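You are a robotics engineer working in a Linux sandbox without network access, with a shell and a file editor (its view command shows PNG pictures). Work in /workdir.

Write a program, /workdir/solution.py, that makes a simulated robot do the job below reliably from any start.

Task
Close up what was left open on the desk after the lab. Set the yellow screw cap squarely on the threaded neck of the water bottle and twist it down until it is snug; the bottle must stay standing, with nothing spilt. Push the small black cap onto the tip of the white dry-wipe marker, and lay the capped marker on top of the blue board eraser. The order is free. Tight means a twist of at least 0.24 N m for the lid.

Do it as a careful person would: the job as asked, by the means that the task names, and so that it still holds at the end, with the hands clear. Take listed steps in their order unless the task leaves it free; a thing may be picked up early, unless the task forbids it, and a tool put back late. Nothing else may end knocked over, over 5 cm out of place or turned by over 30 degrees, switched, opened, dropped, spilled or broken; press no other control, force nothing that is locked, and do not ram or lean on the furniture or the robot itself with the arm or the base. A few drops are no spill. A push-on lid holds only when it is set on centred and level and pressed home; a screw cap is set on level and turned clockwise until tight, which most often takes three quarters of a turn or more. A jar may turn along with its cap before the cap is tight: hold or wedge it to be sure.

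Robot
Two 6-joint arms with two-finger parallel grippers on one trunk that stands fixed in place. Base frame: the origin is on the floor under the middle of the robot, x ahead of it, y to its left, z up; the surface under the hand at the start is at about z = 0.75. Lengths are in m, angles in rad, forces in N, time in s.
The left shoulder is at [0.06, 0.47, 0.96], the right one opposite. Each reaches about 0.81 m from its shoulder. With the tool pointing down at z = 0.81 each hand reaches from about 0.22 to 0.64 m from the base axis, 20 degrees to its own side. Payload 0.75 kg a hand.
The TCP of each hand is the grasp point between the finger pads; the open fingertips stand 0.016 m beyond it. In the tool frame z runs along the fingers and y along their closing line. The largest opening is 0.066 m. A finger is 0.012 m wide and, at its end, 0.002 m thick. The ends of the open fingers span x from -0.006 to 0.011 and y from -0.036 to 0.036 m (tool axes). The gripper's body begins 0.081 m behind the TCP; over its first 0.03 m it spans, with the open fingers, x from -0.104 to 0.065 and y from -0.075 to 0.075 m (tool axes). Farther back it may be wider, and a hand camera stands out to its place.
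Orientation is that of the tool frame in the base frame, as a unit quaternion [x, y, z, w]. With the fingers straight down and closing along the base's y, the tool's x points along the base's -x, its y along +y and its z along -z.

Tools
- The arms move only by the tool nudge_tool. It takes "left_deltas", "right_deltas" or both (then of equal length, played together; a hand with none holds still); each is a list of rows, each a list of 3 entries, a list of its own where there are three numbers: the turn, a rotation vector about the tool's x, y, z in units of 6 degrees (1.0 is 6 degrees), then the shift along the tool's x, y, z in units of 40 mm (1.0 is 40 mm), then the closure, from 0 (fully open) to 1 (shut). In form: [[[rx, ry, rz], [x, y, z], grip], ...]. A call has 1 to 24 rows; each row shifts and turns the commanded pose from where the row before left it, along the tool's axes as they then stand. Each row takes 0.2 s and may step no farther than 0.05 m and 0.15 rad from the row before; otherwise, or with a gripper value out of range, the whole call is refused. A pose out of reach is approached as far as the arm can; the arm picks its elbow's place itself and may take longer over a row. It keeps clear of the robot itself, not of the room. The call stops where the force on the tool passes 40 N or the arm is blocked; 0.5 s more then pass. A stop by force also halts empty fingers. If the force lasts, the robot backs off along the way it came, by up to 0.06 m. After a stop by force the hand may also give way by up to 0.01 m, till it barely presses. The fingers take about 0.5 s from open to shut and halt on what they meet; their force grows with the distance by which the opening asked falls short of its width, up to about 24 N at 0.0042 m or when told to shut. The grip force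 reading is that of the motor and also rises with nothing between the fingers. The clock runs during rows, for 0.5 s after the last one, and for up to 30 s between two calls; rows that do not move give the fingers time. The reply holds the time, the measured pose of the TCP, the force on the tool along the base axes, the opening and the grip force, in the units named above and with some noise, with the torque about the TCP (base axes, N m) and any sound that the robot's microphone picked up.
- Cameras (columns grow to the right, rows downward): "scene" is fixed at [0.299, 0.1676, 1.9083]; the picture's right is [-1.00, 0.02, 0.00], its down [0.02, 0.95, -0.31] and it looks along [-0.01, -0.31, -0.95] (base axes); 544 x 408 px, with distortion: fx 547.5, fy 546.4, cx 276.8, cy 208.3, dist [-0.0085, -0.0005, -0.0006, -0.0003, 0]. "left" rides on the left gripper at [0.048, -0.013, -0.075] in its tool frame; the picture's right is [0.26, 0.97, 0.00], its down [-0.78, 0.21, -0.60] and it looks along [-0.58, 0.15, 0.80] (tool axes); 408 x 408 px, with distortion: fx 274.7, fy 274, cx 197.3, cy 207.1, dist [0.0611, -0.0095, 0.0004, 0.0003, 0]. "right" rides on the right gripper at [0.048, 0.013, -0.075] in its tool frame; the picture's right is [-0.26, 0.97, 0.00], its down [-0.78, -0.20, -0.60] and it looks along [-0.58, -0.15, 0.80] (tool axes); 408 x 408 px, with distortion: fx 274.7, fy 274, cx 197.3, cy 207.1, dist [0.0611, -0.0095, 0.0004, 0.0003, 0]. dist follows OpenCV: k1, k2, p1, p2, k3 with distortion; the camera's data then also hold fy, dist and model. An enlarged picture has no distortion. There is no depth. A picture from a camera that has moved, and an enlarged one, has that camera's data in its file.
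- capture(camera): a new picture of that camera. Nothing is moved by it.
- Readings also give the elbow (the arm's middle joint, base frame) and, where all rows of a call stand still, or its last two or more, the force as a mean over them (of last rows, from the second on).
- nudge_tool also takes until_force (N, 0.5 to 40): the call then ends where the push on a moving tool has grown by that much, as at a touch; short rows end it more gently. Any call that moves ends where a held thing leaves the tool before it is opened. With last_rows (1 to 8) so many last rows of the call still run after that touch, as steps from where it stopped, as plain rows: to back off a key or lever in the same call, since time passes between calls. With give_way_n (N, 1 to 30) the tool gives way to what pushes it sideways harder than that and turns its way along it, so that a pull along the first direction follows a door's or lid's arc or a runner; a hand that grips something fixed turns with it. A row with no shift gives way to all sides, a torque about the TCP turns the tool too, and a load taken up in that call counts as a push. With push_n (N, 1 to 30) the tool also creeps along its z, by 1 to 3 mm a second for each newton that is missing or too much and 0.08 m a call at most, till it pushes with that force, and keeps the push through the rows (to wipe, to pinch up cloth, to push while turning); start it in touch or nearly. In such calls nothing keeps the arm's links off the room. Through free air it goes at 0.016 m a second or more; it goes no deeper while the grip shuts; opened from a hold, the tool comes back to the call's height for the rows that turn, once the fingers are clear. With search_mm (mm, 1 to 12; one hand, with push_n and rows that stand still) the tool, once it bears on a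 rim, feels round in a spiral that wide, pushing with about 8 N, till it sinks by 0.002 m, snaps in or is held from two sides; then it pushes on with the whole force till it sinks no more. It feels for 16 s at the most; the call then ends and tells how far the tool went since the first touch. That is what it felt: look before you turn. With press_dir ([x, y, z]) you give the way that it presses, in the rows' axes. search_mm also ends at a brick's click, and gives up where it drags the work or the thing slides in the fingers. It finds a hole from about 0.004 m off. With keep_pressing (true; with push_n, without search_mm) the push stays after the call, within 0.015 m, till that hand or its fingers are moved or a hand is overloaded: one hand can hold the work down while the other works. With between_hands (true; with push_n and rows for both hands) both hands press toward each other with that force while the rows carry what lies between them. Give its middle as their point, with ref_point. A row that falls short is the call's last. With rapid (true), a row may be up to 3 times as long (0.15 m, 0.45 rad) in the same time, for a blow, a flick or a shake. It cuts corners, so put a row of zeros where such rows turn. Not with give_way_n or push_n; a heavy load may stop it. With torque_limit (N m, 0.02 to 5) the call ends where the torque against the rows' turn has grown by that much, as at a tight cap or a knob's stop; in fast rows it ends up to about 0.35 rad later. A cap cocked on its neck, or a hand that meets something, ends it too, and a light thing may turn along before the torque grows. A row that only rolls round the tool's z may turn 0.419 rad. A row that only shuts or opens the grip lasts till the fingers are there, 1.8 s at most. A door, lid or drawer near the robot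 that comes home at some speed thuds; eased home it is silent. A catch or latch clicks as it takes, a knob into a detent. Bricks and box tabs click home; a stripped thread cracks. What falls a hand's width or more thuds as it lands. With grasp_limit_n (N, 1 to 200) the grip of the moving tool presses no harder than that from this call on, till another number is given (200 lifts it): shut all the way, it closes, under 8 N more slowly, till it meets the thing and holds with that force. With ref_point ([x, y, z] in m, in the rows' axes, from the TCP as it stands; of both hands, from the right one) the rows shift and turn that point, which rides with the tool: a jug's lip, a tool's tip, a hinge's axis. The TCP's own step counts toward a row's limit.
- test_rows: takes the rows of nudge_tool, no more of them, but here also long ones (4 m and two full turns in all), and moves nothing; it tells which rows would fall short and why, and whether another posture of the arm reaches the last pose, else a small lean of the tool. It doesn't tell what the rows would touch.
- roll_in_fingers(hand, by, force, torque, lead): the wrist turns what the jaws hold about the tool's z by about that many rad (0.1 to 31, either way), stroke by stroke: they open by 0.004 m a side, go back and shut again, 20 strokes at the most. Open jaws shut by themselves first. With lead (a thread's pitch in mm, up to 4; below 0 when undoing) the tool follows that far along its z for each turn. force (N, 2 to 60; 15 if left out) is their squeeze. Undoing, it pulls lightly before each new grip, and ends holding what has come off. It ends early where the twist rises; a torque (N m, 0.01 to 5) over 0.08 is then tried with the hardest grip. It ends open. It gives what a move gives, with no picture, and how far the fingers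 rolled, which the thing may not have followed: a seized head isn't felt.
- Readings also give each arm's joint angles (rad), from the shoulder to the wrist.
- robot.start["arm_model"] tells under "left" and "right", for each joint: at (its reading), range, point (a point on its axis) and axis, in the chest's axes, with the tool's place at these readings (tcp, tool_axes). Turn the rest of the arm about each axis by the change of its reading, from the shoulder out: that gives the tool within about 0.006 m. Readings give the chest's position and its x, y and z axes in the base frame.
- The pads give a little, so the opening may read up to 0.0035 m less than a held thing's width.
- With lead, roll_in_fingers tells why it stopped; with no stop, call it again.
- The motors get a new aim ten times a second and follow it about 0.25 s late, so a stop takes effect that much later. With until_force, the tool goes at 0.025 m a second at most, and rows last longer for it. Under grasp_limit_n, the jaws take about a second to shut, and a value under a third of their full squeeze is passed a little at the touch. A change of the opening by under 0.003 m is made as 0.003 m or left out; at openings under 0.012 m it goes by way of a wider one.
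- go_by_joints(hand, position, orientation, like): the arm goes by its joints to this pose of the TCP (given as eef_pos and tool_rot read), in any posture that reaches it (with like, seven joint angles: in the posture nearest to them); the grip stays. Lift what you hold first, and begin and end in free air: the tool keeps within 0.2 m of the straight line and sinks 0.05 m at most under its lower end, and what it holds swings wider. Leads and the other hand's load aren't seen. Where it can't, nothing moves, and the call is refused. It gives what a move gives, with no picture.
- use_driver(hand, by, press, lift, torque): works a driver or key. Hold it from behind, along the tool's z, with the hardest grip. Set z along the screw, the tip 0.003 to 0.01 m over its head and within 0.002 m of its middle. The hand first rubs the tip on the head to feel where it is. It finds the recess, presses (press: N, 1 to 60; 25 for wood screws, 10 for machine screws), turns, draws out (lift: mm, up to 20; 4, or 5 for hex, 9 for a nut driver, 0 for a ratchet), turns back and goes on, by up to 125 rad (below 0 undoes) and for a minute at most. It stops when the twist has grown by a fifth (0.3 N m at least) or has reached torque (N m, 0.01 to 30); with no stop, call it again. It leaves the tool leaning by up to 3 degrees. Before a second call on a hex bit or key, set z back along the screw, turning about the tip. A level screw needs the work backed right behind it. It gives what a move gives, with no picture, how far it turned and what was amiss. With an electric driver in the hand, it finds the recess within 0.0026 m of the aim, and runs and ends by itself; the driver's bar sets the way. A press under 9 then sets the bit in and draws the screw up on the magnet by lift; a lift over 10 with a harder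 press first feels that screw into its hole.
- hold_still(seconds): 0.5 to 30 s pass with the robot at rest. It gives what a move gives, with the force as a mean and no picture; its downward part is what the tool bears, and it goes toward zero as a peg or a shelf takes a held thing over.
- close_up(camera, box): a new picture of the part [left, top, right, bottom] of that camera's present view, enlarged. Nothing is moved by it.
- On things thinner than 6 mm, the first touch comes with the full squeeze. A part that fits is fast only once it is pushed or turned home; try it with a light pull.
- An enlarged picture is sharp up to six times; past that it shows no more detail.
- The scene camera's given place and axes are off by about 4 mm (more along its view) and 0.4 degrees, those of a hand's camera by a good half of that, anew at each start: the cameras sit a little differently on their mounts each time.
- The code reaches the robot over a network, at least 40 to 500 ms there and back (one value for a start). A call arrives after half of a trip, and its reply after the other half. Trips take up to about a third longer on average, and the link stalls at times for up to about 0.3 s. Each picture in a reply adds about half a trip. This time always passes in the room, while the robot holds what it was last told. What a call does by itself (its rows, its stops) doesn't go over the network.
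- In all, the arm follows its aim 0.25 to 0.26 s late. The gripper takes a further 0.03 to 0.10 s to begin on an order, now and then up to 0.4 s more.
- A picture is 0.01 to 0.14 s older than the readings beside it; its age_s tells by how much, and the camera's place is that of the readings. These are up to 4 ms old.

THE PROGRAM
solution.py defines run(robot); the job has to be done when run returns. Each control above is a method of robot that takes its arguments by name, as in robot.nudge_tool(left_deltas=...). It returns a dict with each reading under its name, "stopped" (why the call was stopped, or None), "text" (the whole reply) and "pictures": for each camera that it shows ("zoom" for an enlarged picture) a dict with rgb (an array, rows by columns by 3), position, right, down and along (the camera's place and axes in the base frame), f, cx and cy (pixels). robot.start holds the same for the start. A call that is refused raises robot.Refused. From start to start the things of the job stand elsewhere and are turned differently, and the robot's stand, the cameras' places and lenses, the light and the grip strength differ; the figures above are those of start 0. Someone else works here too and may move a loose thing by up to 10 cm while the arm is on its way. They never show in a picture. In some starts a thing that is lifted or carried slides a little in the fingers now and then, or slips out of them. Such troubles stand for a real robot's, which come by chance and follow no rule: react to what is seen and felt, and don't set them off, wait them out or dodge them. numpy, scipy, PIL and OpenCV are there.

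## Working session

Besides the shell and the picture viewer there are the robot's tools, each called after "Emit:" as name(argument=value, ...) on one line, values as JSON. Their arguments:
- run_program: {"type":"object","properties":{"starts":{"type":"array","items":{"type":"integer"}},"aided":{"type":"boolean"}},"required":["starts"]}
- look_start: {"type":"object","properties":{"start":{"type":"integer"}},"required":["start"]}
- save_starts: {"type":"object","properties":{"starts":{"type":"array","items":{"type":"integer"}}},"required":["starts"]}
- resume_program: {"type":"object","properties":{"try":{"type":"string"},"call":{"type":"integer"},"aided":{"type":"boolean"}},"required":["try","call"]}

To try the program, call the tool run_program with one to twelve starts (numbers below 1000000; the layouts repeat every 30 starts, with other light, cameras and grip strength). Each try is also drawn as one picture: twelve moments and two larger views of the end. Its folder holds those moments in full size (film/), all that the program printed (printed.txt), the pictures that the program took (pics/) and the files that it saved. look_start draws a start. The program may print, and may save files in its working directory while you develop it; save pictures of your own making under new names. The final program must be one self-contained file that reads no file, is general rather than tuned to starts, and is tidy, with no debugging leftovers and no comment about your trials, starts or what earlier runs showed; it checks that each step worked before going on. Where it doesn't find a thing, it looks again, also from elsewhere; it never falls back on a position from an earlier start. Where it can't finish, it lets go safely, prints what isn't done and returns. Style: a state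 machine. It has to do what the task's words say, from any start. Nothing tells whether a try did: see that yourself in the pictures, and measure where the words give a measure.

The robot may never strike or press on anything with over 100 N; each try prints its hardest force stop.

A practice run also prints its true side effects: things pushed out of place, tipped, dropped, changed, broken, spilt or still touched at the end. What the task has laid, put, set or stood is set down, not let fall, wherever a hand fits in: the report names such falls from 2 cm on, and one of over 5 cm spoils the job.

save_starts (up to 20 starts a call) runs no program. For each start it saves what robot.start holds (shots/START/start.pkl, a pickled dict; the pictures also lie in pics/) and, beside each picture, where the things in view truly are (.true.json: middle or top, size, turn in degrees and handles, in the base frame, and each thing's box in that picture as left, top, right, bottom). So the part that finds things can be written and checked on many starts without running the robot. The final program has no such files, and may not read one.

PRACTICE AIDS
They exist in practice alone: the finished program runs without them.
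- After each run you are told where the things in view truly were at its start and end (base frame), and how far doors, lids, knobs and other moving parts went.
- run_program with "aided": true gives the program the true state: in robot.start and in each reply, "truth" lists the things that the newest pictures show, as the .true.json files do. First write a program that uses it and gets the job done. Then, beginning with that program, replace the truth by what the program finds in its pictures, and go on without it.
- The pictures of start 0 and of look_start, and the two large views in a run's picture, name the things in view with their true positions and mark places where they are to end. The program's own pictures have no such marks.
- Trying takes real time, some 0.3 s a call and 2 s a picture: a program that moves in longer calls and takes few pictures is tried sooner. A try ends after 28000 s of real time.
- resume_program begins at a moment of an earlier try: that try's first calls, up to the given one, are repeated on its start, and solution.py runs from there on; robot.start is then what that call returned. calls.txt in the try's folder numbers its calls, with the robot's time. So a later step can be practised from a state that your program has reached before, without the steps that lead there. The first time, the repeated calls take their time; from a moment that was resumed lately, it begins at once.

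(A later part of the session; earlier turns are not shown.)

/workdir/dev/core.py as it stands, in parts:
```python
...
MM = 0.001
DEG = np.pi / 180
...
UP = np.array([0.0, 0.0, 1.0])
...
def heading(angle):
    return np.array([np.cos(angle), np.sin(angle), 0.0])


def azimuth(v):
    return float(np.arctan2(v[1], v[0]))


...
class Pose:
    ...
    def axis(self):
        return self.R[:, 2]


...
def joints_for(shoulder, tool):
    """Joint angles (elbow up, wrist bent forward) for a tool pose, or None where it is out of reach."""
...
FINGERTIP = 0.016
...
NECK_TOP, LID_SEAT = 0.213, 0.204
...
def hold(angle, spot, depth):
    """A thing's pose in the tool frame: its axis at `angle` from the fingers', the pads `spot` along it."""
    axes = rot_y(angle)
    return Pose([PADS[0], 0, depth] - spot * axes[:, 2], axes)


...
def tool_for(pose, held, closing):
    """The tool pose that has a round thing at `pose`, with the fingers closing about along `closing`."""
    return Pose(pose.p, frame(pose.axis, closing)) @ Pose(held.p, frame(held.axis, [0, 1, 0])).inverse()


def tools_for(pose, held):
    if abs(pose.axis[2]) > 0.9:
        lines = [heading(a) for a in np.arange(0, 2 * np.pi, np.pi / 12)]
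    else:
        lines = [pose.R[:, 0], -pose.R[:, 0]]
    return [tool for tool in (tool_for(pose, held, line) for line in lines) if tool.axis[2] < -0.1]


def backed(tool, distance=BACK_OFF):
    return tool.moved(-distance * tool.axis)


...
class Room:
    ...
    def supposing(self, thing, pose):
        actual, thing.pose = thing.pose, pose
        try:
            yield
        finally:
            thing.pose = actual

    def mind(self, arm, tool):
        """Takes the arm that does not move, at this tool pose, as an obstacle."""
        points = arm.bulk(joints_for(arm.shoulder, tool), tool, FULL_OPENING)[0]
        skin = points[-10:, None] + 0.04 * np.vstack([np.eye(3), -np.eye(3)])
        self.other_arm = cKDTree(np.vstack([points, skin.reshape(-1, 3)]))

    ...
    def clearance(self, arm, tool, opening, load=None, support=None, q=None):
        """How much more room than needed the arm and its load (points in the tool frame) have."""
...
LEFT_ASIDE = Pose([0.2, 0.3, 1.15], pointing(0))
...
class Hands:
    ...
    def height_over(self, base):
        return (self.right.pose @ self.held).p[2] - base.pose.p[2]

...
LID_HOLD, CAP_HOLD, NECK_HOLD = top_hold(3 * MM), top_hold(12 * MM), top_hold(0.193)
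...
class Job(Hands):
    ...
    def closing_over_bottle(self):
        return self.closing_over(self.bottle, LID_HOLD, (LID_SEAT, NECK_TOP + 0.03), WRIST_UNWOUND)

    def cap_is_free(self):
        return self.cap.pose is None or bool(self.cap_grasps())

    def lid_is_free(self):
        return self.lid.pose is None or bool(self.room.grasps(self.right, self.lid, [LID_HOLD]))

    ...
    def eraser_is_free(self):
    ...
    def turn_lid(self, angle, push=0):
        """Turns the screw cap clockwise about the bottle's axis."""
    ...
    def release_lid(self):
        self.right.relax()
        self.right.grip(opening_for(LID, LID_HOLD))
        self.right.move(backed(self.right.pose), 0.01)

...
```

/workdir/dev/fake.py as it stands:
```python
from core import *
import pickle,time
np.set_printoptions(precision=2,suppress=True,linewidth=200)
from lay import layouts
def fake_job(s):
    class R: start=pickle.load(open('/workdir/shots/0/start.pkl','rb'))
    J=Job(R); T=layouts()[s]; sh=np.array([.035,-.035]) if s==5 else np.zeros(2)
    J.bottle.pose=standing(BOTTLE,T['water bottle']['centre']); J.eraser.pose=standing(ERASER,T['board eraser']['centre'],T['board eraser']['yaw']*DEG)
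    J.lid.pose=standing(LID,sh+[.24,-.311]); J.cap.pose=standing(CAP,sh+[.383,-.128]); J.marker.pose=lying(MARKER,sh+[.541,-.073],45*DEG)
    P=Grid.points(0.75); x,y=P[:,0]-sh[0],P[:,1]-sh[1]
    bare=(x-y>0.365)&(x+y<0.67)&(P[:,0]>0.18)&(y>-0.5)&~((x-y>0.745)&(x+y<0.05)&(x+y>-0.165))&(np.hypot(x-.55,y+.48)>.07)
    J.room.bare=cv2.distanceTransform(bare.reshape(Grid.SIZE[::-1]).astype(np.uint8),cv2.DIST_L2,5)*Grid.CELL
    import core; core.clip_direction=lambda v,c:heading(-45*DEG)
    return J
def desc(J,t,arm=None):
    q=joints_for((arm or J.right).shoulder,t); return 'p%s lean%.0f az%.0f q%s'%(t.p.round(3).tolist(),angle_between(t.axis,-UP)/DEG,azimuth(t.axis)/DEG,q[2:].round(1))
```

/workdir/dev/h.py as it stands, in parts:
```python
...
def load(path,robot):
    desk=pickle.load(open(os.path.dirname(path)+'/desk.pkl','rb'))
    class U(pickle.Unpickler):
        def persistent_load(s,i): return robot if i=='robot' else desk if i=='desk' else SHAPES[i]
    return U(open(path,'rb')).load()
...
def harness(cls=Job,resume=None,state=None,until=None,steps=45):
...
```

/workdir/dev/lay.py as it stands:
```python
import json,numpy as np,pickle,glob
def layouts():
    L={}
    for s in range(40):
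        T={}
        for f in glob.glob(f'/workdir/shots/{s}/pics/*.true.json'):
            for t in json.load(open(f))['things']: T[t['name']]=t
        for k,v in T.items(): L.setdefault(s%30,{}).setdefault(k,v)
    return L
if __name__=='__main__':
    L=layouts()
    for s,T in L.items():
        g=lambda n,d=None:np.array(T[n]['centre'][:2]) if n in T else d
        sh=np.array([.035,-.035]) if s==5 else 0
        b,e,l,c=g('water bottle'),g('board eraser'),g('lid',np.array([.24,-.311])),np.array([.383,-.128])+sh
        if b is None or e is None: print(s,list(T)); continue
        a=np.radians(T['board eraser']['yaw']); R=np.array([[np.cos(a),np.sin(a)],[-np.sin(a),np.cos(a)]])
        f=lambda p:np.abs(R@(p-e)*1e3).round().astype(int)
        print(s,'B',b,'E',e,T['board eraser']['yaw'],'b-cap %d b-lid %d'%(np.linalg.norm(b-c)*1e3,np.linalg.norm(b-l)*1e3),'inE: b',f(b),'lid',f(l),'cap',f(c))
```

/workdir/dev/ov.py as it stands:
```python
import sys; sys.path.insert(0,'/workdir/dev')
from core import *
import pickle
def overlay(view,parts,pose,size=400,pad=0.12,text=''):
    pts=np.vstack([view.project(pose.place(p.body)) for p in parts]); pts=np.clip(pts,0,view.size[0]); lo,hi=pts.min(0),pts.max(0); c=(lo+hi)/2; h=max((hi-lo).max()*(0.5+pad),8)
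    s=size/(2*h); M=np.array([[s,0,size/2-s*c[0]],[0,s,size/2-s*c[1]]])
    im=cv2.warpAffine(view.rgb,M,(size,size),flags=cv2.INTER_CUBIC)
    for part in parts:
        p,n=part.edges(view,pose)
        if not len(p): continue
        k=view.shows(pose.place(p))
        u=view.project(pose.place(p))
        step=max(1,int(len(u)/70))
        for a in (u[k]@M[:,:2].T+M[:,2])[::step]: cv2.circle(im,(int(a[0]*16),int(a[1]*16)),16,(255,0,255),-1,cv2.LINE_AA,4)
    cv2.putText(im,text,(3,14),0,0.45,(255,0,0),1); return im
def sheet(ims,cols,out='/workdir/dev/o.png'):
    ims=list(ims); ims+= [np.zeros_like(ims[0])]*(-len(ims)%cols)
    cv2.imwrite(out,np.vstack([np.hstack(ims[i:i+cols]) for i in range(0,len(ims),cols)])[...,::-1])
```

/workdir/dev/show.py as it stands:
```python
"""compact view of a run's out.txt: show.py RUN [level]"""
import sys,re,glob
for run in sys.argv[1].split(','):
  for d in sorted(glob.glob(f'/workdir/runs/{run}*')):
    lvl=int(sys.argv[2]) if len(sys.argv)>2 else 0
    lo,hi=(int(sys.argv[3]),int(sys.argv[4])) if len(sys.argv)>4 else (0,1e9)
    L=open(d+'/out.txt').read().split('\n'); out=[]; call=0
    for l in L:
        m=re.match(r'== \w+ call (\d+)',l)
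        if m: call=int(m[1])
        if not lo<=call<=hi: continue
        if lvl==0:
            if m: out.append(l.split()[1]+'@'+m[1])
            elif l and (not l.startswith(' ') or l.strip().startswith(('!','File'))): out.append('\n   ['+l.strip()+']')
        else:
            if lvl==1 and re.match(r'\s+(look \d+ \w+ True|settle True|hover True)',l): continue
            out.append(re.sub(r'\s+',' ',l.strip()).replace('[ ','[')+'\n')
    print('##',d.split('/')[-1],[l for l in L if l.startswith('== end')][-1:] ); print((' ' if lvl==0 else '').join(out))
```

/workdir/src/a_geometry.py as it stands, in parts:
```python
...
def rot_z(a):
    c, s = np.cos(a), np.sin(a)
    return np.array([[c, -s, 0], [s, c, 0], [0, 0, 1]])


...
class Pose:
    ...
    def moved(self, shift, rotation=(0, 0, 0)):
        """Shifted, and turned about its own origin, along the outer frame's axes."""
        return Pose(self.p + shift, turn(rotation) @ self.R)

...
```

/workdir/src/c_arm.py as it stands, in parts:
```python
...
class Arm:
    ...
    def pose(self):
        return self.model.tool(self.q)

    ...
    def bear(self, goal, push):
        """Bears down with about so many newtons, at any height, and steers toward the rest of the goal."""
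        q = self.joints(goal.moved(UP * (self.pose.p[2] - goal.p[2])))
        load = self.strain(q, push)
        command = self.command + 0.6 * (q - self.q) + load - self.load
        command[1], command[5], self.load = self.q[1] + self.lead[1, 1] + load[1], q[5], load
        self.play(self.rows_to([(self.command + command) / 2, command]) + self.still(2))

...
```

```bash
cd /workdir; cat > solution.py <<'EOF'
import sys; sys.path.insert(0,'/workdir/dev')
from h import *
def run(robot):
    log=pickle.load(open('/workdir/runs/020_start0/log.pkl','rb'))
    def see(tag,r=None):
        p=robot.capture(camera='right')
        t=[t for t in p['truth'] if t['name']=='water bottle']
        print(tag,r and (r['time'],r['right_eef_pos'],r['right_width'],r['right_force'],r['stopped']),[(x['centre'],x['tilt'],x['foot_top_z']) for x in t])
    rows=log[241][1]['right_deltas']
    for k in range(0,6,2):
        see('rows',robot.nudge_tool(right_deltas=rows[k:k+2]))
    see('rows',robot.nudge_tool(right_deltas=rows[6:]))
EOF
```

```text
(no output)
```

Emit:
resume_program(try="020_start0", call=240, aided=true)

```text
start 0: the program ran to its end; ended at 409 s after 8 calls; force stops 0; side effects: none; picture: runs/022_start0/film.png
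truly, at the start (base frame, m): dry-wipe marker middle [0.541, -0.073, 0.758], turned -45.0 degrees; board eraser middle [0.289, -0.225, 0.764], turned 99.0 degrees; water bottle middle [0.316, -0.365, 0.856], turned -38.0 degrees; microphone mute key middle [0.264, -0.539, 0.925], slid to -0.0 (shut 0.0, open 0.002); microphone head middle [0.264, -0.539, 0.87], turned to -0.0 degrees (shut 0.0, open 35.0); lid middle [0.241, -0.311, 0.756], turned -45.0 degrees
truly, at the end (base frame, m): dry-wipe marker middle [0.29, -0.235, 0.787], turned 10.0 degrees; board eraser middle [0.289, -0.226, 0.764], turned 99.0 degrees; water bottle middle [0.335, -0.352, 0.856], turned -27.0 degrees; marker cap middle [0.28, -0.181, 0.788], turned -170.0 degrees; lid middle [0.241, -0.311, 0.756], turned -45.0 degrees; kit leaflet middle [0.386, -0.442, 0.751], its own corners [[0.296, -0.453, 0.75], [0.366, -0.531, 0.751], [0.476, -0.432, 0.75], [0.406, -0.354, 0.75]], 100% lying open; pen middle [0.534, -0.488, 0.765], turned -42.0 degrees; white bead middle [0.622, -0.43, 0.753], turned 115.0 degrees; white bead middle [0.657, -0.399, 0.753], turned -45.0 degrees; mobile phone middle [0.55, -0.479, 0.755], turned -45.0 degrees; white bead middle [0.649, -0.416, 0.753], turned 35.0 degrees; top left desk drawer middle [0.503, -0.165, 0.614], slid to 0.0 (shut 0.0, open 0.4); white bead middle [0.67, -0.403, 0.753], turned -5.0 degrees; white bead middle [0.667, -0.425, 0.753], turned -165.0 degrees; microphone head middle [0.264, -0.539, 0.87], turned to -0.0 degrees (shut 0.0, open 35.0); white bead middle [0.661, -0.444, 0.753], turned 75.0 degrees
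truly, parts that move: microphone mute key slides from 0 (shut) to 2 (open) mm: -0 at the start, -0 to -0 on the way, -0 at the end; microphone head turns from 0 (shut) to 35 (open) degrees: -0 at the start, -0 to -0 on the way, -0 at the end; monitor screen turns from 0 (shut) to 15 (open) degrees: -0 at the start, -0 to -0 on the way, -0 at the end; phone home key slides from 0 (shut) to 2 (open) mm: -0 at the start, -0 to -0 on the way, -0 at the end; top left desk drawer slides from 0 (shut) to 400 (open) mm: 0 at the start, 0 to 0 on the way, 0 at the end; middle left desk drawer slides from 0 (shut) to 400 (open) mm: 0 at the start, 0 to 0 on the way, 0 at the end; top right desk drawer slides from 0 (shut) to 400 (open) mm: 0 at the start, 0 to 0 on the way, 0 at the end; blue car rear right wheel turns from 0 (shut) to 360 (open) degrees: 2.1 at the start, 2.1 to 2.1 on the way, 2.1 at the end
rows (401.2, [0.3464, -0.3243, 0.9786], 0.0241, [-7.9, -3.6, 0.5], None) [([0.333, -0.342, 0.858], 5, [0.748, 0.968])]
rows (403.7, [0.3741, -0.2904, 0.9791], 0.0, [3.7, 1.1, 3.0], 'stopped in row 2 (right hand): the held thing left the tool; the commanded pose is now the measured one') [([0.336, -0.351, 0.857], 0, [0.75, 0.963])]
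rows (405.8, [0.3986, -0.2592, 0.9807], 0.0, [-10.5, -8.2, -4.9], None) [([0.335, -0.352, 0.856], 0, [0.75, 0.963])]
rows (408.2, [0.4391, -0.2064, 0.9825], 0.0, [-14.6, -10.1, -5.7], None) [([0.335, -0.352, 0.856], 0, [0.75, 0.963])]
```

```bash
cd /workdir; cat > solution.py <<'EOF'
import sys; sys.path.insert(0,'/workdir/dev')
from h import *
def run(robot):
    log=pickle.load(open('/workdir/runs/020_start0/log.pkl','rb'))
    def see(tag,r=None):
        p=robot.capture(camera='right')
        t=[t for t in p['truth'] if t['name']=='water bottle']
        print(tag,r and (r['time'],r['right_eef_pos'],r['right_width'],r['right_force'][2],r['stopped']),[(x['centre'],x['tilt'],x['foot_top_z']) for x in t])
    rows=log[241][1]['right_deltas']
    see('start')
    def part(row,n): return [[(np.array(row[0])/n).tolist(),(np.array(row[1])/n).tolist(),row[2]]]*n
    for k in range(4):
        r=robot.nudge_tool(right_deltas=part(rows[k],5)); see('slow',r)
        if r['stopped']: break
EOF
```

```text
(no output)
```

Emit:
resume_program(try="020_start0", call=240, aided=true)

```text
start 0: the program ran to its end; ended at 403 s after 3 calls; force stops 0; side effects: spare water tipped; spilled 189 ml or g; spare water was pushed out of place; something was spilt; picture: runs/023_start0/film.png
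truly, at the start (base frame, m): dry-wipe marker middle [0.541, -0.073, 0.758], turned -45.0 degrees; board eraser middle [0.289, -0.225, 0.764], turned 99.0 degrees; water bottle middle [0.316, -0.365, 0.856], turned -38.0 degrees; microphone mute key middle [0.264, -0.539, 0.925], slid to -0.0 (shut 0.0, open 0.002); microphone head middle [0.264, -0.539, 0.87], turned to -0.0 degrees (shut 0.0, open 35.0); lid middle [0.241, -0.311, 0.756], turned -45.0 degrees
truly, at the end (base frame, m): dry-wipe marker middle [0.29, -0.235, 0.787], turned 10.0 degrees; board eraser middle [0.289, -0.226, 0.764], turned 99.0 degrees; water bottle middle [0.471, -0.313, 0.782], turned -60.0 degrees; microphone head middle [0.264, -0.539, 0.87], turned to -0.0 degrees (shut 0.0, open 35.0); lid middle [0.241, -0.311, 0.756], turned -45.0 degrees; kit leaflet middle [0.386, -0.442, 0.751], its own corners [[0.296, -0.453, 0.75], [0.366, -0.531, 0.751], [0.476, -0.432, 0.75], [0.406, -0.354, 0.75]], 100% lying open; marker cap middle [0.28, -0.181, 0.788], turned -170.0 degrees; phone home key middle [0.504, -0.433, 0.761], slid to -0.0 (shut 0.0, open 0.002); desk microphone middle [0.264, -0.539, 0.8], turned -45.0 degrees; pen middle [0.534, -0.488, 0.765], turned -42.0 degrees; mobile phone middle [0.55, -0.479, 0.755], turned -45.0 degrees; microphone cord middle [0.398, -0.617, 0.781]; paper scrap middle [0.38, -0.662, 0.751], its own corners [[0.349, -0.644, 0.751], [0.374, -0.698, 0.751], [0.411, -0.681, 0.751], [0.385, -0.627, 0.75]], 100% lying open; monitor screen middle [0.565, -0.657, 1.033], turned to -0.0 degrees (shut 0.0, open 15.0); blue toy car middle [0.173, -0.649, 0.762], turned -146.0 degrees; top right desk drawer middle [0.196, -0.472, 0.614], slid to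 0.0 (shut 0.0, open 0.4)
truly, parts that move: microphone mute key slides from 0 (shut) to 2 (open) mm: -0 at the start, -0 to -0 on the way, -0 at the end; microphone head turns from 0 (shut) to 35 (open) degrees: -0 at the start, -0 to -0 on the way, -0 at the end; monitor screen turns from 0 (shut) to 15 (open) degrees: -0 at the start, -0 to -0 on the way, -0 at the end; phone home key slides from 0 (shut) to 2 (open) mm: -0 at the start, -0 to -0 on the way, -0 at the end; top left desk drawer slides from 0 (shut) to 400 (open) mm: 0 at the start, 0 to 0 on the way, 0 at the end; middle left desk drawer slides from 0 (shut) to 400 (open) mm: 0 at the start, 0 to 0 on the way, 0 at the end; top right desk drawer slides from 0 (shut) to 400 (open) mm: 0 at the start, 0 to 0 on the way, 0 at the end; blue car rear right wheel turns from 0 (shut) to 360 (open) degrees: 2.1 at the start, 2.1 to 2.1 on the way, 2.1 at the end
start None [([0.318, -0.364, 0.872], 1, [0.765, 0.979])]
slow (402.4, [0.33, -0.3444, 0.9787], 0.0, -1.6, 'stopped in row 5 (right hand): the held thing left the tool; the commanded pose is now the measured one') [([0.47, -0.311, 0.782], 90, [0.74, 0.824])]
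```

```bash
cd /workdir; cat > solution.py <<'EOF'
import sys; sys.path.insert(0,'/workdir/dev')
from h import *
class One(Verbose):
    def decide(self):
        self.room.mind(self.left, self.left.pose)
        self.home = self.bottle.pose
        return self.set_lid_on
    def note(self,tag,pic):
        a=self.right; s=''
        if pic:
            self.robot.capture(camera='right'); b=self.robot.T['water bottle']; l=self.robot.T.get('lid',b)
            s='bottle %s yaw %.0f tilt %d lid z %.3f yaw %.0f'%(b['centre'][:2],b['yaw'],b['tilt'],l['centre'][2],l['yaw'])
        print('   ',tag,'turned %.0f twist %.2f Fz %.0f h %.1f'%(self.turned/DEG,a.twist,a.force[2],self.height_over(self.bottle)*1e3),'off',((a.pose@self.held).p-self.bottle.pose.p)[:2]*1e3,'w',a.opening,s)
    def screw_lid(self):
        arm=self.right; self.note('mated',1)
        for push in (3,7,11):
            self.turn_lid(0,push); self.note(f'push {push}',0)
        k=0; push=12
        while arm.q[5]<2.85 and k<60:
            k+=1
            if self.turned>200*DEG: push=min(push+4,24)
            self.turn_lid(10*DEG if self.turned<225*DEG else 5*DEG,push); self.note(f'push {push}',k%4==0 or self.turned>235*DEG and k%2==0)
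            if arm.twist>0.55: break
        for p in (16,8,0): self.turn_lid(0,p); self.note(f'push {p}',0)
        self.release_lid(); self.note('released',1)
        return None
run=harness(One)
EOF
```

```text
(no output)
```

Emit:
run_program(starts=[0,5,6], aided=true)

```text
start 0: the program ran to its end; ended at 280 s after 96 calls; force stops 0; side effects: none; picture: runs/024_start0/film.png
truly, at the start (base frame, m): dry-wipe marker middle [0.541, -0.073, 0.758], turned -45.0 degrees; board eraser middle [0.289, -0.225, 0.764], turned 99.0 degrees; water bottle middle [0.316, -0.365, 0.856], turned -38.0 degrees; microphone mute key middle [0.264, -0.539, 0.925], slid to -0.0 (shut 0.0, open 0.002); microphone head middle [0.264, -0.539, 0.87], turned to -0.0 degrees (shut 0.0, open 35.0); lid middle [0.241, -0.311, 0.756], turned -45.0 degrees
truly, at the end (base frame, m): dry-wipe marker middle [0.541, -0.073, 0.758], turned -45.0 degrees; board eraser middle [0.289, -0.225, 0.764], turned 99.0 degrees; water bottle middle [0.316, -0.365, 0.856], turned -38.0 degrees; marker cap middle [0.383, -0.128, 0.767], turned -45.0 degrees; lid middle [0.241, -0.311, 0.756], turned -45.0 degrees; microphone head middle [0.264, -0.539, 0.87], turned to -0.0 degrees (shut 0.0, open 35.0)
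truly, parts that move: microphone mute key slides from 0 (shut) to 2 (open) mm: -0 at the start, -0 to -0 on the way, -0 at the end; microphone head turns from 0 (shut) to 35 (open) degrees: -0 at the start, -0 to -0 on the way, -0 at the end; monitor screen turns from 0 (shut) to 15 (open) degrees: -0 at the start, -0 to -0 on the way, -0 at the end; phone home key slides from 0 (shut) to 2 (open) mm: -0 at the start, -0 to -0 on the way, -0 at the end

start 5: the program ran to its end; ended at 117 s after 88 calls; force stops 1, the hardest at 40 N; side effects: none; picture: runs/024_start5/film.png
truly, at the start (base frame, m): dry-wipe marker middle [0.576, -0.108, 0.758], turned -45.0 degrees; board eraser middle [0.317, -0.208, 0.764], turned -30.0 degrees; water bottle middle [0.402, -0.335, 0.856], turned -14.0 degrees; microphone mute key middle [0.299, -0.575, 0.925], slid to -0.0 (shut 0.0, open 0.002); microphone head middle [0.299, -0.575, 0.87], turned to -0.0 degrees (shut 0.0, open 35.0); monitor screen middle [0.601, -0.692, 1.033], turned to -0.0 degrees (shut 0.0, open 15.0); lid middle [0.276, -0.346, 0.756], turned -45.0 degrees; kit leaflet middle [0.422, -0.478, 0.751], its own corners [[0.332, -0.488, 0.75], [0.402, -0.566, 0.751], [0.512, -0.467, 0.75], [0.441, -0.389, 0.75]], 100% lying open; desk microphone middle [0.299, -0.575, 0.8], turned -45.0 degrees; phone home key middle [0.539, -0.468, 0.761], slid to -0.0 (shut 0.0, open 0.002); pen middle [0.569, -0.524, 0.765], turned -42.0 degrees; microphone cord middle [0.433, -0.652, 0.781]; marker cap middle [0.418, -0.163, 0.767], turned -45.0 degrees
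truly, at the end (base frame, m): dry-wipe marker middle [0.576, -0.108, 0.758], turned -45.0 degrees; board eraser middle [0.317, -0.208, 0.764], turned -30.0 degrees; water bottle middle [0.402, -0.337, 0.856], turned -19.0 degrees; lid middle [0.402, -0.337, 0.961], turned 111.0 degrees; marker cap middle [0.418, -0.163, 0.767], turned -45.0 degrees
truly, parts that move: microphone mute key slides from 0 (shut) to 2 (open) mm: -0 at the start, -0 to -0 on the way, -0 at the end; microphone head turns from 0 (shut) to 35 (open) degrees: -0 at the start, -0 to -0 on the way, -0 at the end; monitor screen turns from 0 (shut) to 15 (open) degrees: -0 at the start, -0 to -0 on the way, -0 at the end; phone home key slides from 0 (shut) to 2 (open) mm: -0 at the start, -0 to -0 on the way, -0 at the end; top right desk drawer slides from 0 (shut) to 400 (open) mm: 0 at the start, 0 to 0 on the way, 0 at the end; top left desk drawer slides from 0 (shut) to 400 (open) mm: 0 at the start, 0 to 0 on the way, 0 at the end

start 6: the program ran to its end; ended at 136 s after 91 calls; force stops 1, the hardest at 40 N; side effects: none; picture: runs/024_start6/film.png
truly, at the start (base frame, m): dry-wipe marker middle [0.541, -0.073, 0.758], turned -45.0 degrees; board eraser middle [0.462, -0.257, 0.764], turned -30.0 degrees; water bottle middle [0.366, -0.3, 0.856], turned -138.0 degrees; microphone mute key middle [0.264, -0.54, 0.925], slid to -0.0 (shut 0.0, open 0.002); microphone head middle [0.264, -0.54, 0.87], turned to -0.0 degrees (shut 0.0, open 35.0); monitor screen middle [0.565, -0.657, 1.033], turned to -0.0 degrees (shut 0.0, open 15.0); kit leaflet middle [0.386, -0.443, 0.751], its own corners [[0.296, -0.453, 0.75], [0.366, -0.531, 0.751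], [0.476, -0.432, 0.75], [0.406, -0.354, 0.75]], 100% lying open; phone home key middle [0.503, -0.433, 0.761], slid to -0.0 (shut 0.0, open 0.002); desk microphone middle [0.264, -0.54, 0.8], turned -45.0 degrees; microphone cord middle [0.398, -0.617, 0.781]; pen middle [0.534, -0.489, 0.765], turned -42.0 degrees; lid middle [0.24, -0.311, 0.756], turned -45.0 degrees; mobile phone middle [0.55, -0.479, 0.755], turned -45.0 degrees; white bottle cap middle [0.301, -0.654, 0.76], turned -45.0 degrees; paper scrap middle [0.38, -0.663, 0.751], its own corners [[0.349, -0.644, 0.751], [0.374, -0.698, 0.751], [0.41, -0.681, 0.751], [0.385, -0.627, 0.75]], 100% lying open; sticky note middle [0.728, -0.459, 0.866], turned -45.0 degrees
truly, at the end (base frame, m): dry-wipe marker middle [0.541, -0.073, 0.758], turned -45.0 degrees; board eraser middle [0.462, -0.257, 0.764], turned -30.0 degrees; water bottle middle [0.364, -0.302, 0.856], turned -150.0 degrees; lid middle [0.364, -0.302, 0.961], turned 86.0 degrees; marker cap middle [0.383, -0.128, 0.767], turned -45.0 degrees; microphone mute key middle [0.264, -0.54, 0.925], slid to -0.0 (shut 0.0, open 0.002); microphone head middle [0.264, -0.54, 0.87], turned to -0.0 degrees (shut 0.0, open 35.0)
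truly, parts that move: microphone mute key slides from 0 (shut) to 2 (open) mm: -0 at the start, -0 to -0 on the way, -0 at the end; microphone head turns from 0 (shut) to 35 (open) degrees: -0 at the start, -0 to -0 on the way, -0 at the end; monitor screen turns from 0 (shut) to 15 (open) degrees: -0 at the start, -0 to -0 on the way, -0 at the end; phone home key slides from 0 (shut) to 2 (open) mm: -0 at the start, -0 to -0 on the way, -0 at the end; top left desk drawer slides from 0 (shut) to 400 (open) mm: 0 at the start, 0 to 0 on the way, 0 at the end
```

```bash
cd /workdir; python3 dev/show.py 024_start0 0; grep -h "turned\|!" runs/024_start5/out.txt runs/024_start6/out.txt | sed 's/  */ /g' | cut -c1-170; python3 dev/show.py 024_start0 2 16 16
```

```text
## 024_start0 ['== end call 96 t 279.2 real 463']
start@0 survey@8 set_lid_on@16 
   [set_lid_on: there is no room to set the screw cap on] recover@16 survey@16 set_lid_on@24 
   [set_lid_on: there is no room to set the screw cap on] recover@24 survey@24 set_lid_on@32 
   [set_lid_on: there is no room to set the screw cap on] recover@32 survey@32 set_lid_on@40 
   [set_lid_on: there is no room to set the screw cap on] recover@40 survey@40 set_lid_on@48 
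   [set_lid_on: there is no room to set the screw cap on] recover@48 survey@48 set_lid_on@56 
   [set_lid_on: there is no room to set the screw cap on] recover@56 survey@56 set_lid_on@64 
   [set_lid_on: there is no room to set the screw cap on] recover@64 survey@64 set_lid_on@72 
   [set_lid_on: there is no room to set the screw cap on] recover@72 survey@72 set_lid_on@80 
   [set_lid_on: there is no room to set the screw cap on] recover@80 survey@80 set_lid_on@88 
   [set_lid_on: there is no room to set the screw cap on] recover@88 survey@88 set_lid_on@96 
   [set_lid_on: there is no room to set the screw cap on] recover@96 end@96
 mated turned 0 twist -0.04 Fz 2 h 207.9 off [-0.6 -0.25] w 0.0303 bottle [0.402, -0.335] yaw -14 tilt 0 lid z 0.963 yaw -19
 push 3 turned 0 twist -0.02 Fz 5 h 207.9 off [-0.41 -0.23] w 0.0303 
 push 7 turned 0 twist -0.02 Fz 20 h 208.0 off [0.82 0.13] w 0.0303 
 push 11 turned 0 twist 0.02 Fz 23 h 207.9 off [ 0.84 -0.35] w 0.0303 
 push 12 turned 10 twist 0.09 Fz 21 h 207.8 off [ 0.32 -0.89] w 0.0303 
 push 12 turned 20 twist 0.12 Fz 14 h 207.7 off [-1.15 -1.2 ] w 0.0303 
 push 12 turned 30 twist 0.04 Fz 11 h 207.9 off [-2.36 -1.55] w 0.0303 
 push 12 turned 40 twist 0.05 Fz 6 h 208.0 off [-3. -1.25] w 0.0307 bottle [0.401, -0.336] yaw -14 tilt 1 lid z 0.963 yaw -58
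 push 12 turned 50 twist 0.06 Fz 4 h 207.6 off [-2.59 -0.29] w 0.0307 
 push 12 turned 60 twist 0.11 Fz 5 h 207.5 off [-1.65 0.4 ] w 0.0307 
 push 12 turned 70 twist 0.05 Fz 8 h 207.1 off [-1.16 0.77] w 0.0303 
 push 12 turned 80 twist 0.14 Fz 6 h 207.0 off [-0.25 0.75] w 0.0303 bottle [0.402, -0.335] yaw -14 tilt 0 lid z 0.962 yaw -98
 push 12 turned 90 twist 0.08 Fz 10 h 206.8 off [0.26 0.97] w 0.0303 
 push 12 turned 100 twist 0.02 Fz 9 h 206.6 off [-0.01 0.66] w 0.0303 
 push 12 turned 110 twist -0.00 Fz 7 h 206.7 off [0.37 0.47] w 0.0303 
 push 12 turned 120 twist 0.09 Fz 8 h 206.4 off [0.57 0.83] w 0.0303 bottle [0.402, -0.335] yaw -16 tilt 0 lid z 0.962 yaw -138
 push 12 turned 130 twist 0.07 Fz 12 h 206.4 off [0.04 0.58] w 0.0303 
 push 12 turned 140 twist 0.10 Fz 11 h 206.2 off [0.37 0.45] w 0.0303 
 push 12 turned 150 twist 0.10 Fz 11 h 206.0 off [0.34 0.37] w 0.0303 
 push 12 turned 160 twist 0.05 Fz 12 h 206.0 off [ 0.8 -0.06] w 0.0303 bottle [0.402, -0.336] yaw -19 tilt 0 lid z 0.961 yaw -177
 push 12 turned 170 twist 0.11 Fz 12 h 205.8 off [ 0.92 -0.1 ] w 0.0303 
 push 12 turned 180 twist 0.09 Fz 19 h 205.6 off [ 1.6 -0.98] w 0.0303 
 push 12 turned 190 twist 0.08 Fz 26 h 205.4 off [ 1.77 -0.62] w 0.0303 
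 push 12 turned 200 twist 0.16 Fz 27 h 205.1 off [ 1.47 -0.86] w 0.0303 bottle [0.402, -0.337] yaw -19 tilt 0 lid z 0.961 yaw 143
 push 12 turned 210 twist 0.09 Fz 29 h 205.0 off [ 1.46 -1.23] w 0.0303 
 push 16 turned 220 twist 0.06 Fz 28 h 204.8 off [ 1.13 -1.26] w 0.0303 
 push 20 turned 230 twist 0.08 Fz 34 h 204.7 off [ 1.32 -1.24] w 0.0303 
 ! 76 stopped in row 3 (right hand): the force on the tool passed its limit at 40 N (the readings are from after the stop); the commanded pose is now the measured one ['s
 mated turned 0 twist -0.04 Fz 8 h 208.2 off [-0.27 0.69] w 0.0306 bottle [0.366, -0.299] yaw -139 tilt 0 lid z 0.963 yaw -45
 push 3 turned 0 twist 0.00 Fz 17 h 208.1 off [0.08 0.25] w 0.0306 
 push 7 turned 0 twist -0.01 Fz 19 h 208.0 off [0.58 0.43] w 0.0306 
 push 11 turned 0 twist -0.05 Fz 21 h 207.9 off [0.41 0.25] w 0.0306 
 push 12 turned 10 twist -0.01 Fz 22 h 208.1 off [-0.26 -0.08] w 0.0306 
 push 12 turned 20 twist 0.02 Fz 17 h 208.1 off [-1.25 -0.39] w 0.0306 
 push 12 turned 30 twist 0.06 Fz 7 h 208.3 off [-2.89 -0.42] w 0.0306 
 push 12 turned 40 twist 0.06 Fz 0 h 208.1 off [-2.98 -0.23] w 0.0306 bottle [0.365, -0.299] yaw -139 tilt 1 lid z 0.963 yaw -86
 push 12 turned 50 twist 0.03 Fz 1 h 208.0 off [-2.73 -1.86] w 0.0306 
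 push 12 turned 60 twist 0.07 Fz 1 h 207.6 off [-1.96 -1.14] w 0.0306 
 push 12 turned 70 twist 0.08 Fz 5 h 207.7 off [-1.76 -0.77] w 0.0306 
 push 12 turned 80 twist 0.05 Fz 4 h 207.7 off [-1.5 -0.13] w 0.0306 bottle [0.365, -0.302] yaw -149 tilt 1 lid z 0.962 yaw -126
 push 12 turned 90 twist 0.08 Fz 3 h 207.6 off [-1.37 0.34] w 0.0306 
 push 12 turned 100 twist 0.08 Fz 2 h 207.6 off [-0.58 1.22] w 0.0306 
 push 12 turned 110 twist 0.09 Fz 3 h 207.6 off [0.56 1.35] w 0.0306 
 push 12 turned 120 twist 0.09 Fz 5 h 207.4 off [0.58 0.7 ] w 0.0306 bottle [0.366, -0.302] yaw -149 tilt 1 lid z 0.962 yaw -166
 push 12 turned 130 twist 0.06 Fz 6 h 207.3 off [0.45 1.25] w 0.0306 
 push 12 turned 140 twist 0.07 Fz 12 h 207.2 off [0.73 0.5 ] w 0.0306 
 push 12 turned 150 twist 0.07 Fz 15 h 206.9 off [0.99 0.34] w 0.0306 
 push 12 turned 160 twist 0.06 Fz 15 h 206.7 off [ 0.9 -0. ] w 0.0306 bottle [0.366, -0.302] yaw -149 tilt 1 lid z 0.962 yaw 156
 push 12 turned 170 twist 0.05 Fz 9 h 206.7 off [ 0.42 -0.41] w 0.0306 
 push 12 turned 180 twist 0.07 Fz 16 h 206.7 off [ 0.89 -0.09] w 0.0306 
 push 12 turned 190 twist 0.07 Fz 18 h 206.5 off [1.18 0.23] w 0.0306 
 push 12 turned 200 twist 0.11 Fz 28 h 206.2 off [ 1.22 -0.06] w 0.0306 bottle [0.366, -0.302] yaw -150 tilt 1 lid z 0.961 yaw 117
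 push 12 turned 210 twist 0.04 Fz 28 h 206.1 off [1.53 0.24] w 0.0306 
 push 16 turned 220 twist 0.07 Fz 38 h 206.0 off [ 0.91 -0.53] w 0.0306 
 push 20 turned 230 twist 0.06 Fz 37 h 205.8 off [ 0.69 -0.2 ] w 0.0306 
 ! 79 stopped in row 2 (right hand): the force on the tool passed its limit at 40 N (the readings are from after the stop); the commanded pose is now the measured one ['s
## 024_start0 ['== end call 96 t 279.2 real 463']
== set_lid_on call 16 t 29.3 real 56
set_lid_on: there is no room to set the screw cap on
== recover call 16 t 29.3 real 56
== survey call 16 t 29.3 real 56
look 18 right True [-0.04 -0.39 -0.36] [0.07 0.09 0.11]
look 20 right True [-0.1 0.01 0.09] [-0.03 0.03 0.01]
look 22 right True [-0.24 0.22 -0.35] [-0.01 -0. 0.01]
look 24 right True [0.31 0.37 0.29] [-0.09 -0.02 -0.06]
found bottle [310.41 -367.9 856.5 ] tilt 0.0 az 0
found eraser [282.24 -227.01 764. ] tilt 0.0 az 0
found screw cap [233.77 -313.06 756.5 ] tilt 0.0 az 0
found marker [532.39 -74.34 758.5 ] tilt 90.0 az 45
found marker cap [374.41 -128.94 767. ] tilt 0.0 az 0
```

```bash
cd /workdir/dev; cat > t_l.py <<'EOF'
from fake import *
import core
for s in range(30):
    J=fake_job(s); J.clip=heading(-45*DEG); J.left.q=joints_for(J.left.shoulder,LEFT_ASIDE); J.room.mind(J.left,LEFT_ASIDE); R=J.room; A=J.right
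    def best(thing,held,leans):
        out=[]
        for lean in leans:
            b=-1
            for tool in tools_for(thing.pose,hold(np.pi+lean*DEG,3*MM,FINGERTIP-4*MM*abs(np.sin(lean*DEG)))):
                with R.supposing(thing,None): b=max(b,min(R.clearance(A,backed(tool,d),0.047) for d in (0,.02,.04)))
            out.append(round(b*1e3))
        return out
    with R.supposing(J.marker,None): ef=J.eraser_is_free()
    d=J.bottle.pose.p-J.lid.pose.p
    print(s,'bottle',J.bottle.pose.p[:2].round(2),'d_lid %.0f az %.0f'%(np.linalg.norm(d)*1e3,azimuth(d)/DEG),'lid',int(J.lid_is_free()),'over',int(J.closing_over_bottle() is not None),'cap',int(J.cap_is_free()),'eraser',int(ef),'lean',best(J.lid,None,(0,-10,10,-20,20,-30,30)))
EOF
python3 t_l.py
```

```text
0 bottle [ 0.32 -0.36] d_lid 93 az -35 lid 0 over 1 cap 1 eraser 1 lean [-2, 2, -7, -11, -13, -3, -24]
1 bottle [ 0.31 -0.2 ] d_lid 125 az 58 lid 1 over 1 cap 1 eraser 1 lean [18, 3, 15, -1, -1, -2, -2]
2 bottle [ 0.32 -0.36] d_lid 95 az -35 lid 1 over 1 cap 1 eraser 1 lean [0, 3, -7, -11, -13, -3, -24]
3 bottle [ 0.29 -0.38] d_lid 85 az -55 lid 0 over 1 cap 1 eraser 1 lean [-10, -3, -7, -3, -13, -2, -24]
4 bottle [ 0.26 -0.4 ] d_lid 91 az -74 lid 0 over 1 cap 1 eraser 1 lean [-3, -1, -15, -1, -13, -2, -24]
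5 bottle [ 0.4  -0.34] d_lid 127 az 5 lid 1 over 1 cap 1 eraser 1 lean [24, 11, 13, -1, -1, -2, -2]
6 bottle [ 0.37 -0.3 ] d_lid 126 az 5 lid 1 over 1 cap 1 eraser 1 lean [18, 3, 5, -3, -1, -3, -3]
7 bottle [ 0.26 -0.22] d_lid 94 az 80 lid 0 over 1 cap 1 eraser 1 lean [-7, -1, 0, -1, -1, -2, -2]
8 bottle [ 0.3  -0.37] d_lid 82 az -42 lid 0 over 1 cap 1 eraser 1 lean [-10, -6, -7, -8, -13, -3, -24]
9 bottle [ 0.4  -0.24] d_lid 177 az 24 lid 1 over 1 cap 1 eraser 1 lean [18, 6, 29, -1, -1, -2, -2]
10 bottle [ 0.46 -0.27] d_lid 222 az 10 lid 1 over 1 cap 1 eraser 1 lean [18, 6, 29, -1, -1, -2, -2]
11 bottle [ 0.46 -0.31] d_lid 219 az 0 lid 1 over 1 cap 1 eraser 1 lean [18, 6, 29, -1, -1, -2, -2]
12 bottle [ 0.32 -0.29] d_lid 88 az 15 lid 0 over 1 cap 1 eraser 1 lean [-4, 0, -19, -17, -14, -14, -15]
13 bottle [ 0.28 -0.24] d_lid 84 az 58 lid 0 over 1 cap 1 eraser 1 lean [-8, -5, -7, -3, -5, -2, -2]
14 bottle [ 0.46 -0.33] d_lid 219 az -5 lid 1 over 1 cap 1 eraser 1 lean [18, 6, 29, -1, -1, -2, -2]
15 bottle [ 0.31 -0.34] d_lid 76 az -20 lid 0 over 1 cap 1 eraser 1 lean [-16, -10, -13, -17, -14, -14, -24]
16 bottle [ 0.45 -0.28] d_lid 214 az 9 lid 1 over 1 cap 1 eraser 1 lean [18, 6, 27, -1, -1, -2, -2]
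17 bottle [ 0.3  -0.38] d_lid 94 az -52 lid 0 over 1 cap 1 eraser 1 lean [-1, 3, -7, -3, -13, -2, -24]
18 bottle [ 0.45 -0.3 ] d_lid 206 az 3 lid 1 over 1 cap 1 eraser 1 lean [18, 6, 29, -1, -1, -2, -2]
19 bottle [ 0.25 -0.22] d_lid 89 az 82 lid 0 over 1 cap 1 eraser 1 lean [-8, -1, 0, -1, -1, -2, -2]
20 bottle [ 0.46 -0.27] d_lid 228 az 11 lid 1 over 1 cap 1 eraser 1 lean [18, 6, 29, -1, -1, -2, -2]
21 bottle [ 0.43 -0.29] d_lid 187 az 6 lid 1 over 1 cap 1 eraser 1 lean [14, 6, 14, -1, -1, -2, -2]
22 bottle [ 0.3  -0.35] d_lid 73 az -30 lid 0 over 1 cap 1 eraser 1 lean [-16, -13, -13, -15, -14, -14, -24]
23 bottle [ 0.32 -0.33] d_lid 77 az -13 lid 0 over 1 cap 1 eraser 1 lean [-14, -8, -14, -17, -14, -14, -24]
24 bottle [ 0.45 -0.29] d_lid 215 az 5 lid 1 over 1 cap 1 eraser 1 lean [18, 6, 29, -1, -1, -2, -2]
25 bottle [ 0.3  -0.36] d_lid 79 az -40 lid 0 over 1 cap 1 eraser 1 lean [-14, -8, -7, -12, -13, -5, -24]
26 bottle [ 0.45 -0.25] d_lid 222 az 16 lid 1 over 1 cap 1 eraser 1 lean [18, 6, 24, -1, -1, -2, -2]
27 bottle [ 0.37 -0.22] d_lid 164 az 36 lid 1 over 1 cap 0 eraser 1 lean [18, 6, 29, -1, -1, -2, -2]
28 bottle [ 0.25 -0.42] d_lid 112 az -84 lid 0 over 1 cap 1 eraser 1 lean [-2, 2, 0, -1, -4, -2, -3]
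29 bottle [ 0.36 -0.32] d_lid 117 az -2 lid 1 over 1 cap 1 eraser 1 lean [17, 3, 0, -10, -10, -12, -13]
```

```bash
cd /workdir/dev; cat > t_l.py <<'EOF'
from fake import *
import core
def slant(deg):
    a=deg*DEG; spot=2*MM+5*MM*abs(np.sin(a))+5*MM*abs(np.cos(a))
    return hold(np.pi+a,spot,FINGERTIP-5*MM)
for s in (0,2,3,4,7,8,12,13,15,17,19,22,23,25,28):
    J=fake_job(s); J.clip=heading(-45*DEG); J.left.q=joints_for(J.left.shoulder,LEFT_ASIDE); J.room.mind(J.left,LEFT_ASIDE); R=J.room; A=J.right
    thing=J.lid; out=[]
    for lean in (-60,-50,-40,-30,-20,-10,0,10,20,30,40,50,60):
        b=(-.099,0,0)
        for az in np.arange(0,360,5):
            tool=tool_for(thing.pose,slant(lean),heading(az*DEG))
            with R.supposing(thing,None): c=min(R.clearance(A,backed(tool,d),0.047) for d in (0,.02,.04))
            b=max(b,(c,az,(tool@A.camera).axis[2]))
        out.append('%3d'%round(b[0]*1e3))
    d=J.bottle.pose.p-J.lid.pose.p
    print('%2d'%s,'d %3.0f az %3.0f'%(np.linalg.norm(d)*1e3,azimuth(d)/DEG),' '.join(out))
EOF
python3 t_l.py
```

```text
 0 d  93 az -35 -38 -11  -2  -2  -6   2   1  -6  -7 -13 -22 -27 -36
 2 d  95 az -35 -38 -11   5  -2  -6   3   2  -6  -7 -13 -22 -27 -35
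 3 d  85 az -55 -38 -11  10   3  -3   0  -7  -6  -7 -13 -22 -27 -35
 4 d  91 az -74 -38 -11   3   8   6   0  -3  -6  -7 -13 -22 -27 -34
 7 d  94 az  80 -38 -11  27  20  11   2  -3  -1   7  16  26  29 -13
 8 d  82 az -42 -38 -11   3  -2  -6  -7  -9  -6  -7 -13 -22 -27 -37
12 d  88 az  15 -38 -21 -18 -11 -15  -1  -4 -13 -12 -16 -12 -22 -32
13 d  84 az  58 -38 -11   7   3  -2  -5  -8  -6  -3   2  10  10 -13
15 d  76 az -20 -38 -11  -9 -11 -15 -10 -14 -12 -12 -14 -22 -27 -34
17 d  94 az -52 -38 -11   8   9  -1   3   1  -6  -7 -13 -22 -27 -35
19 d  89 az  82 -38 -11  26  17   8   0  -8  -1   6  16  26  25 -13
22 d  73 az -30 -38 -11  -8 -11 -15 -10 -16 -12 -12 -13 -22 -27 -34
23 d  77 az -13 -38 -11 -11 -15 -15  -9 -14 -13 -12 -16 -22 -27 -36
25 d  79 az -40 -38 -11  -3  -4  -9  -8 -12  -7  -9 -13 -22 -27 -35
28 d 112 az -84 -38 -11  36  30  16   2   0   1  -2   0   2  -4 -13
```

```bash
cd /workdir; cat > solution.py <<'EOF'
import sys; sys.path.insert(0,'/workdir/dev')
from h import *
core.LID_HOLD=core.LID_HOLD.moved([-3*MM,0,0])
class One(Verbose):
    def decide(self):
        self.room.mind(self.left, self.left.pose)
        self.home = self.bottle.pose
        return self.set_lid_on
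    def note(self,tag,pic):
        a=self.right; s=''
        if pic:
            self.robot.capture(camera='right'); b=self.robot.T['water bottle']; l=self.robot.T.get('lid',b)
            s='| %s yaw %.0f tilt %d lid %.0f'%(b['centre'][:2],b['yaw'],b['tilt'],l['yaw'])
        print('   ',tag,'turned %.0f tw %.2f F %s h %.1f'%(self.turned/DEG,a.twist,a.force.round(),self.height_over(self.bottle)*1e3),'off',((a.pose.p-self.bottle.pose.p)[:2]*1e3).round(1),((a.command-a.q)[:5]*1e3).round(),s)
    def turn_lid(self, angle, push=0):
        arm = self.right
        closing = rot_z(-angle - arm.command[5] + arm.q[5]) @ arm.pose.R[:, 1]
        arm.bear(tool_for(self.bottle.pose.moved(UP * LID_SEAT), core.LID_HOLD.moved([-.5*MM,0,0]), closing), push)
        self.turned += angle
    def screw_lid(self):
        arm=self.right; self.note('mated %s'%(self.held.p*1e3),1)
        for push in (3,7):
            self.turn_lid(0,push); self.note(f'push {push}',0)
        k=0; push=10
        while arm.q[5]<2.85 and k<60:
            k+=1
            want=20 if self.turned<190*DEG else 30
            push+=np.clip(0.5*(want-arm.force[2]),-5,3)
            self.turn_lid(15*DEG if self.turned<215*DEG else 5*DEG,push); self.note(f'push {push:.0f}',k%4==0 or self.turned>235*DEG and k%2==0)
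            if arm.twist>0.6: break
        for p in (.5,0): self.turn_lid(0,p*push); self.note(f'push {p}',0)
        self.release_lid(); self.note('released',1)
        return None
run=harness(One)
EOF
```

```text
(no output)
```

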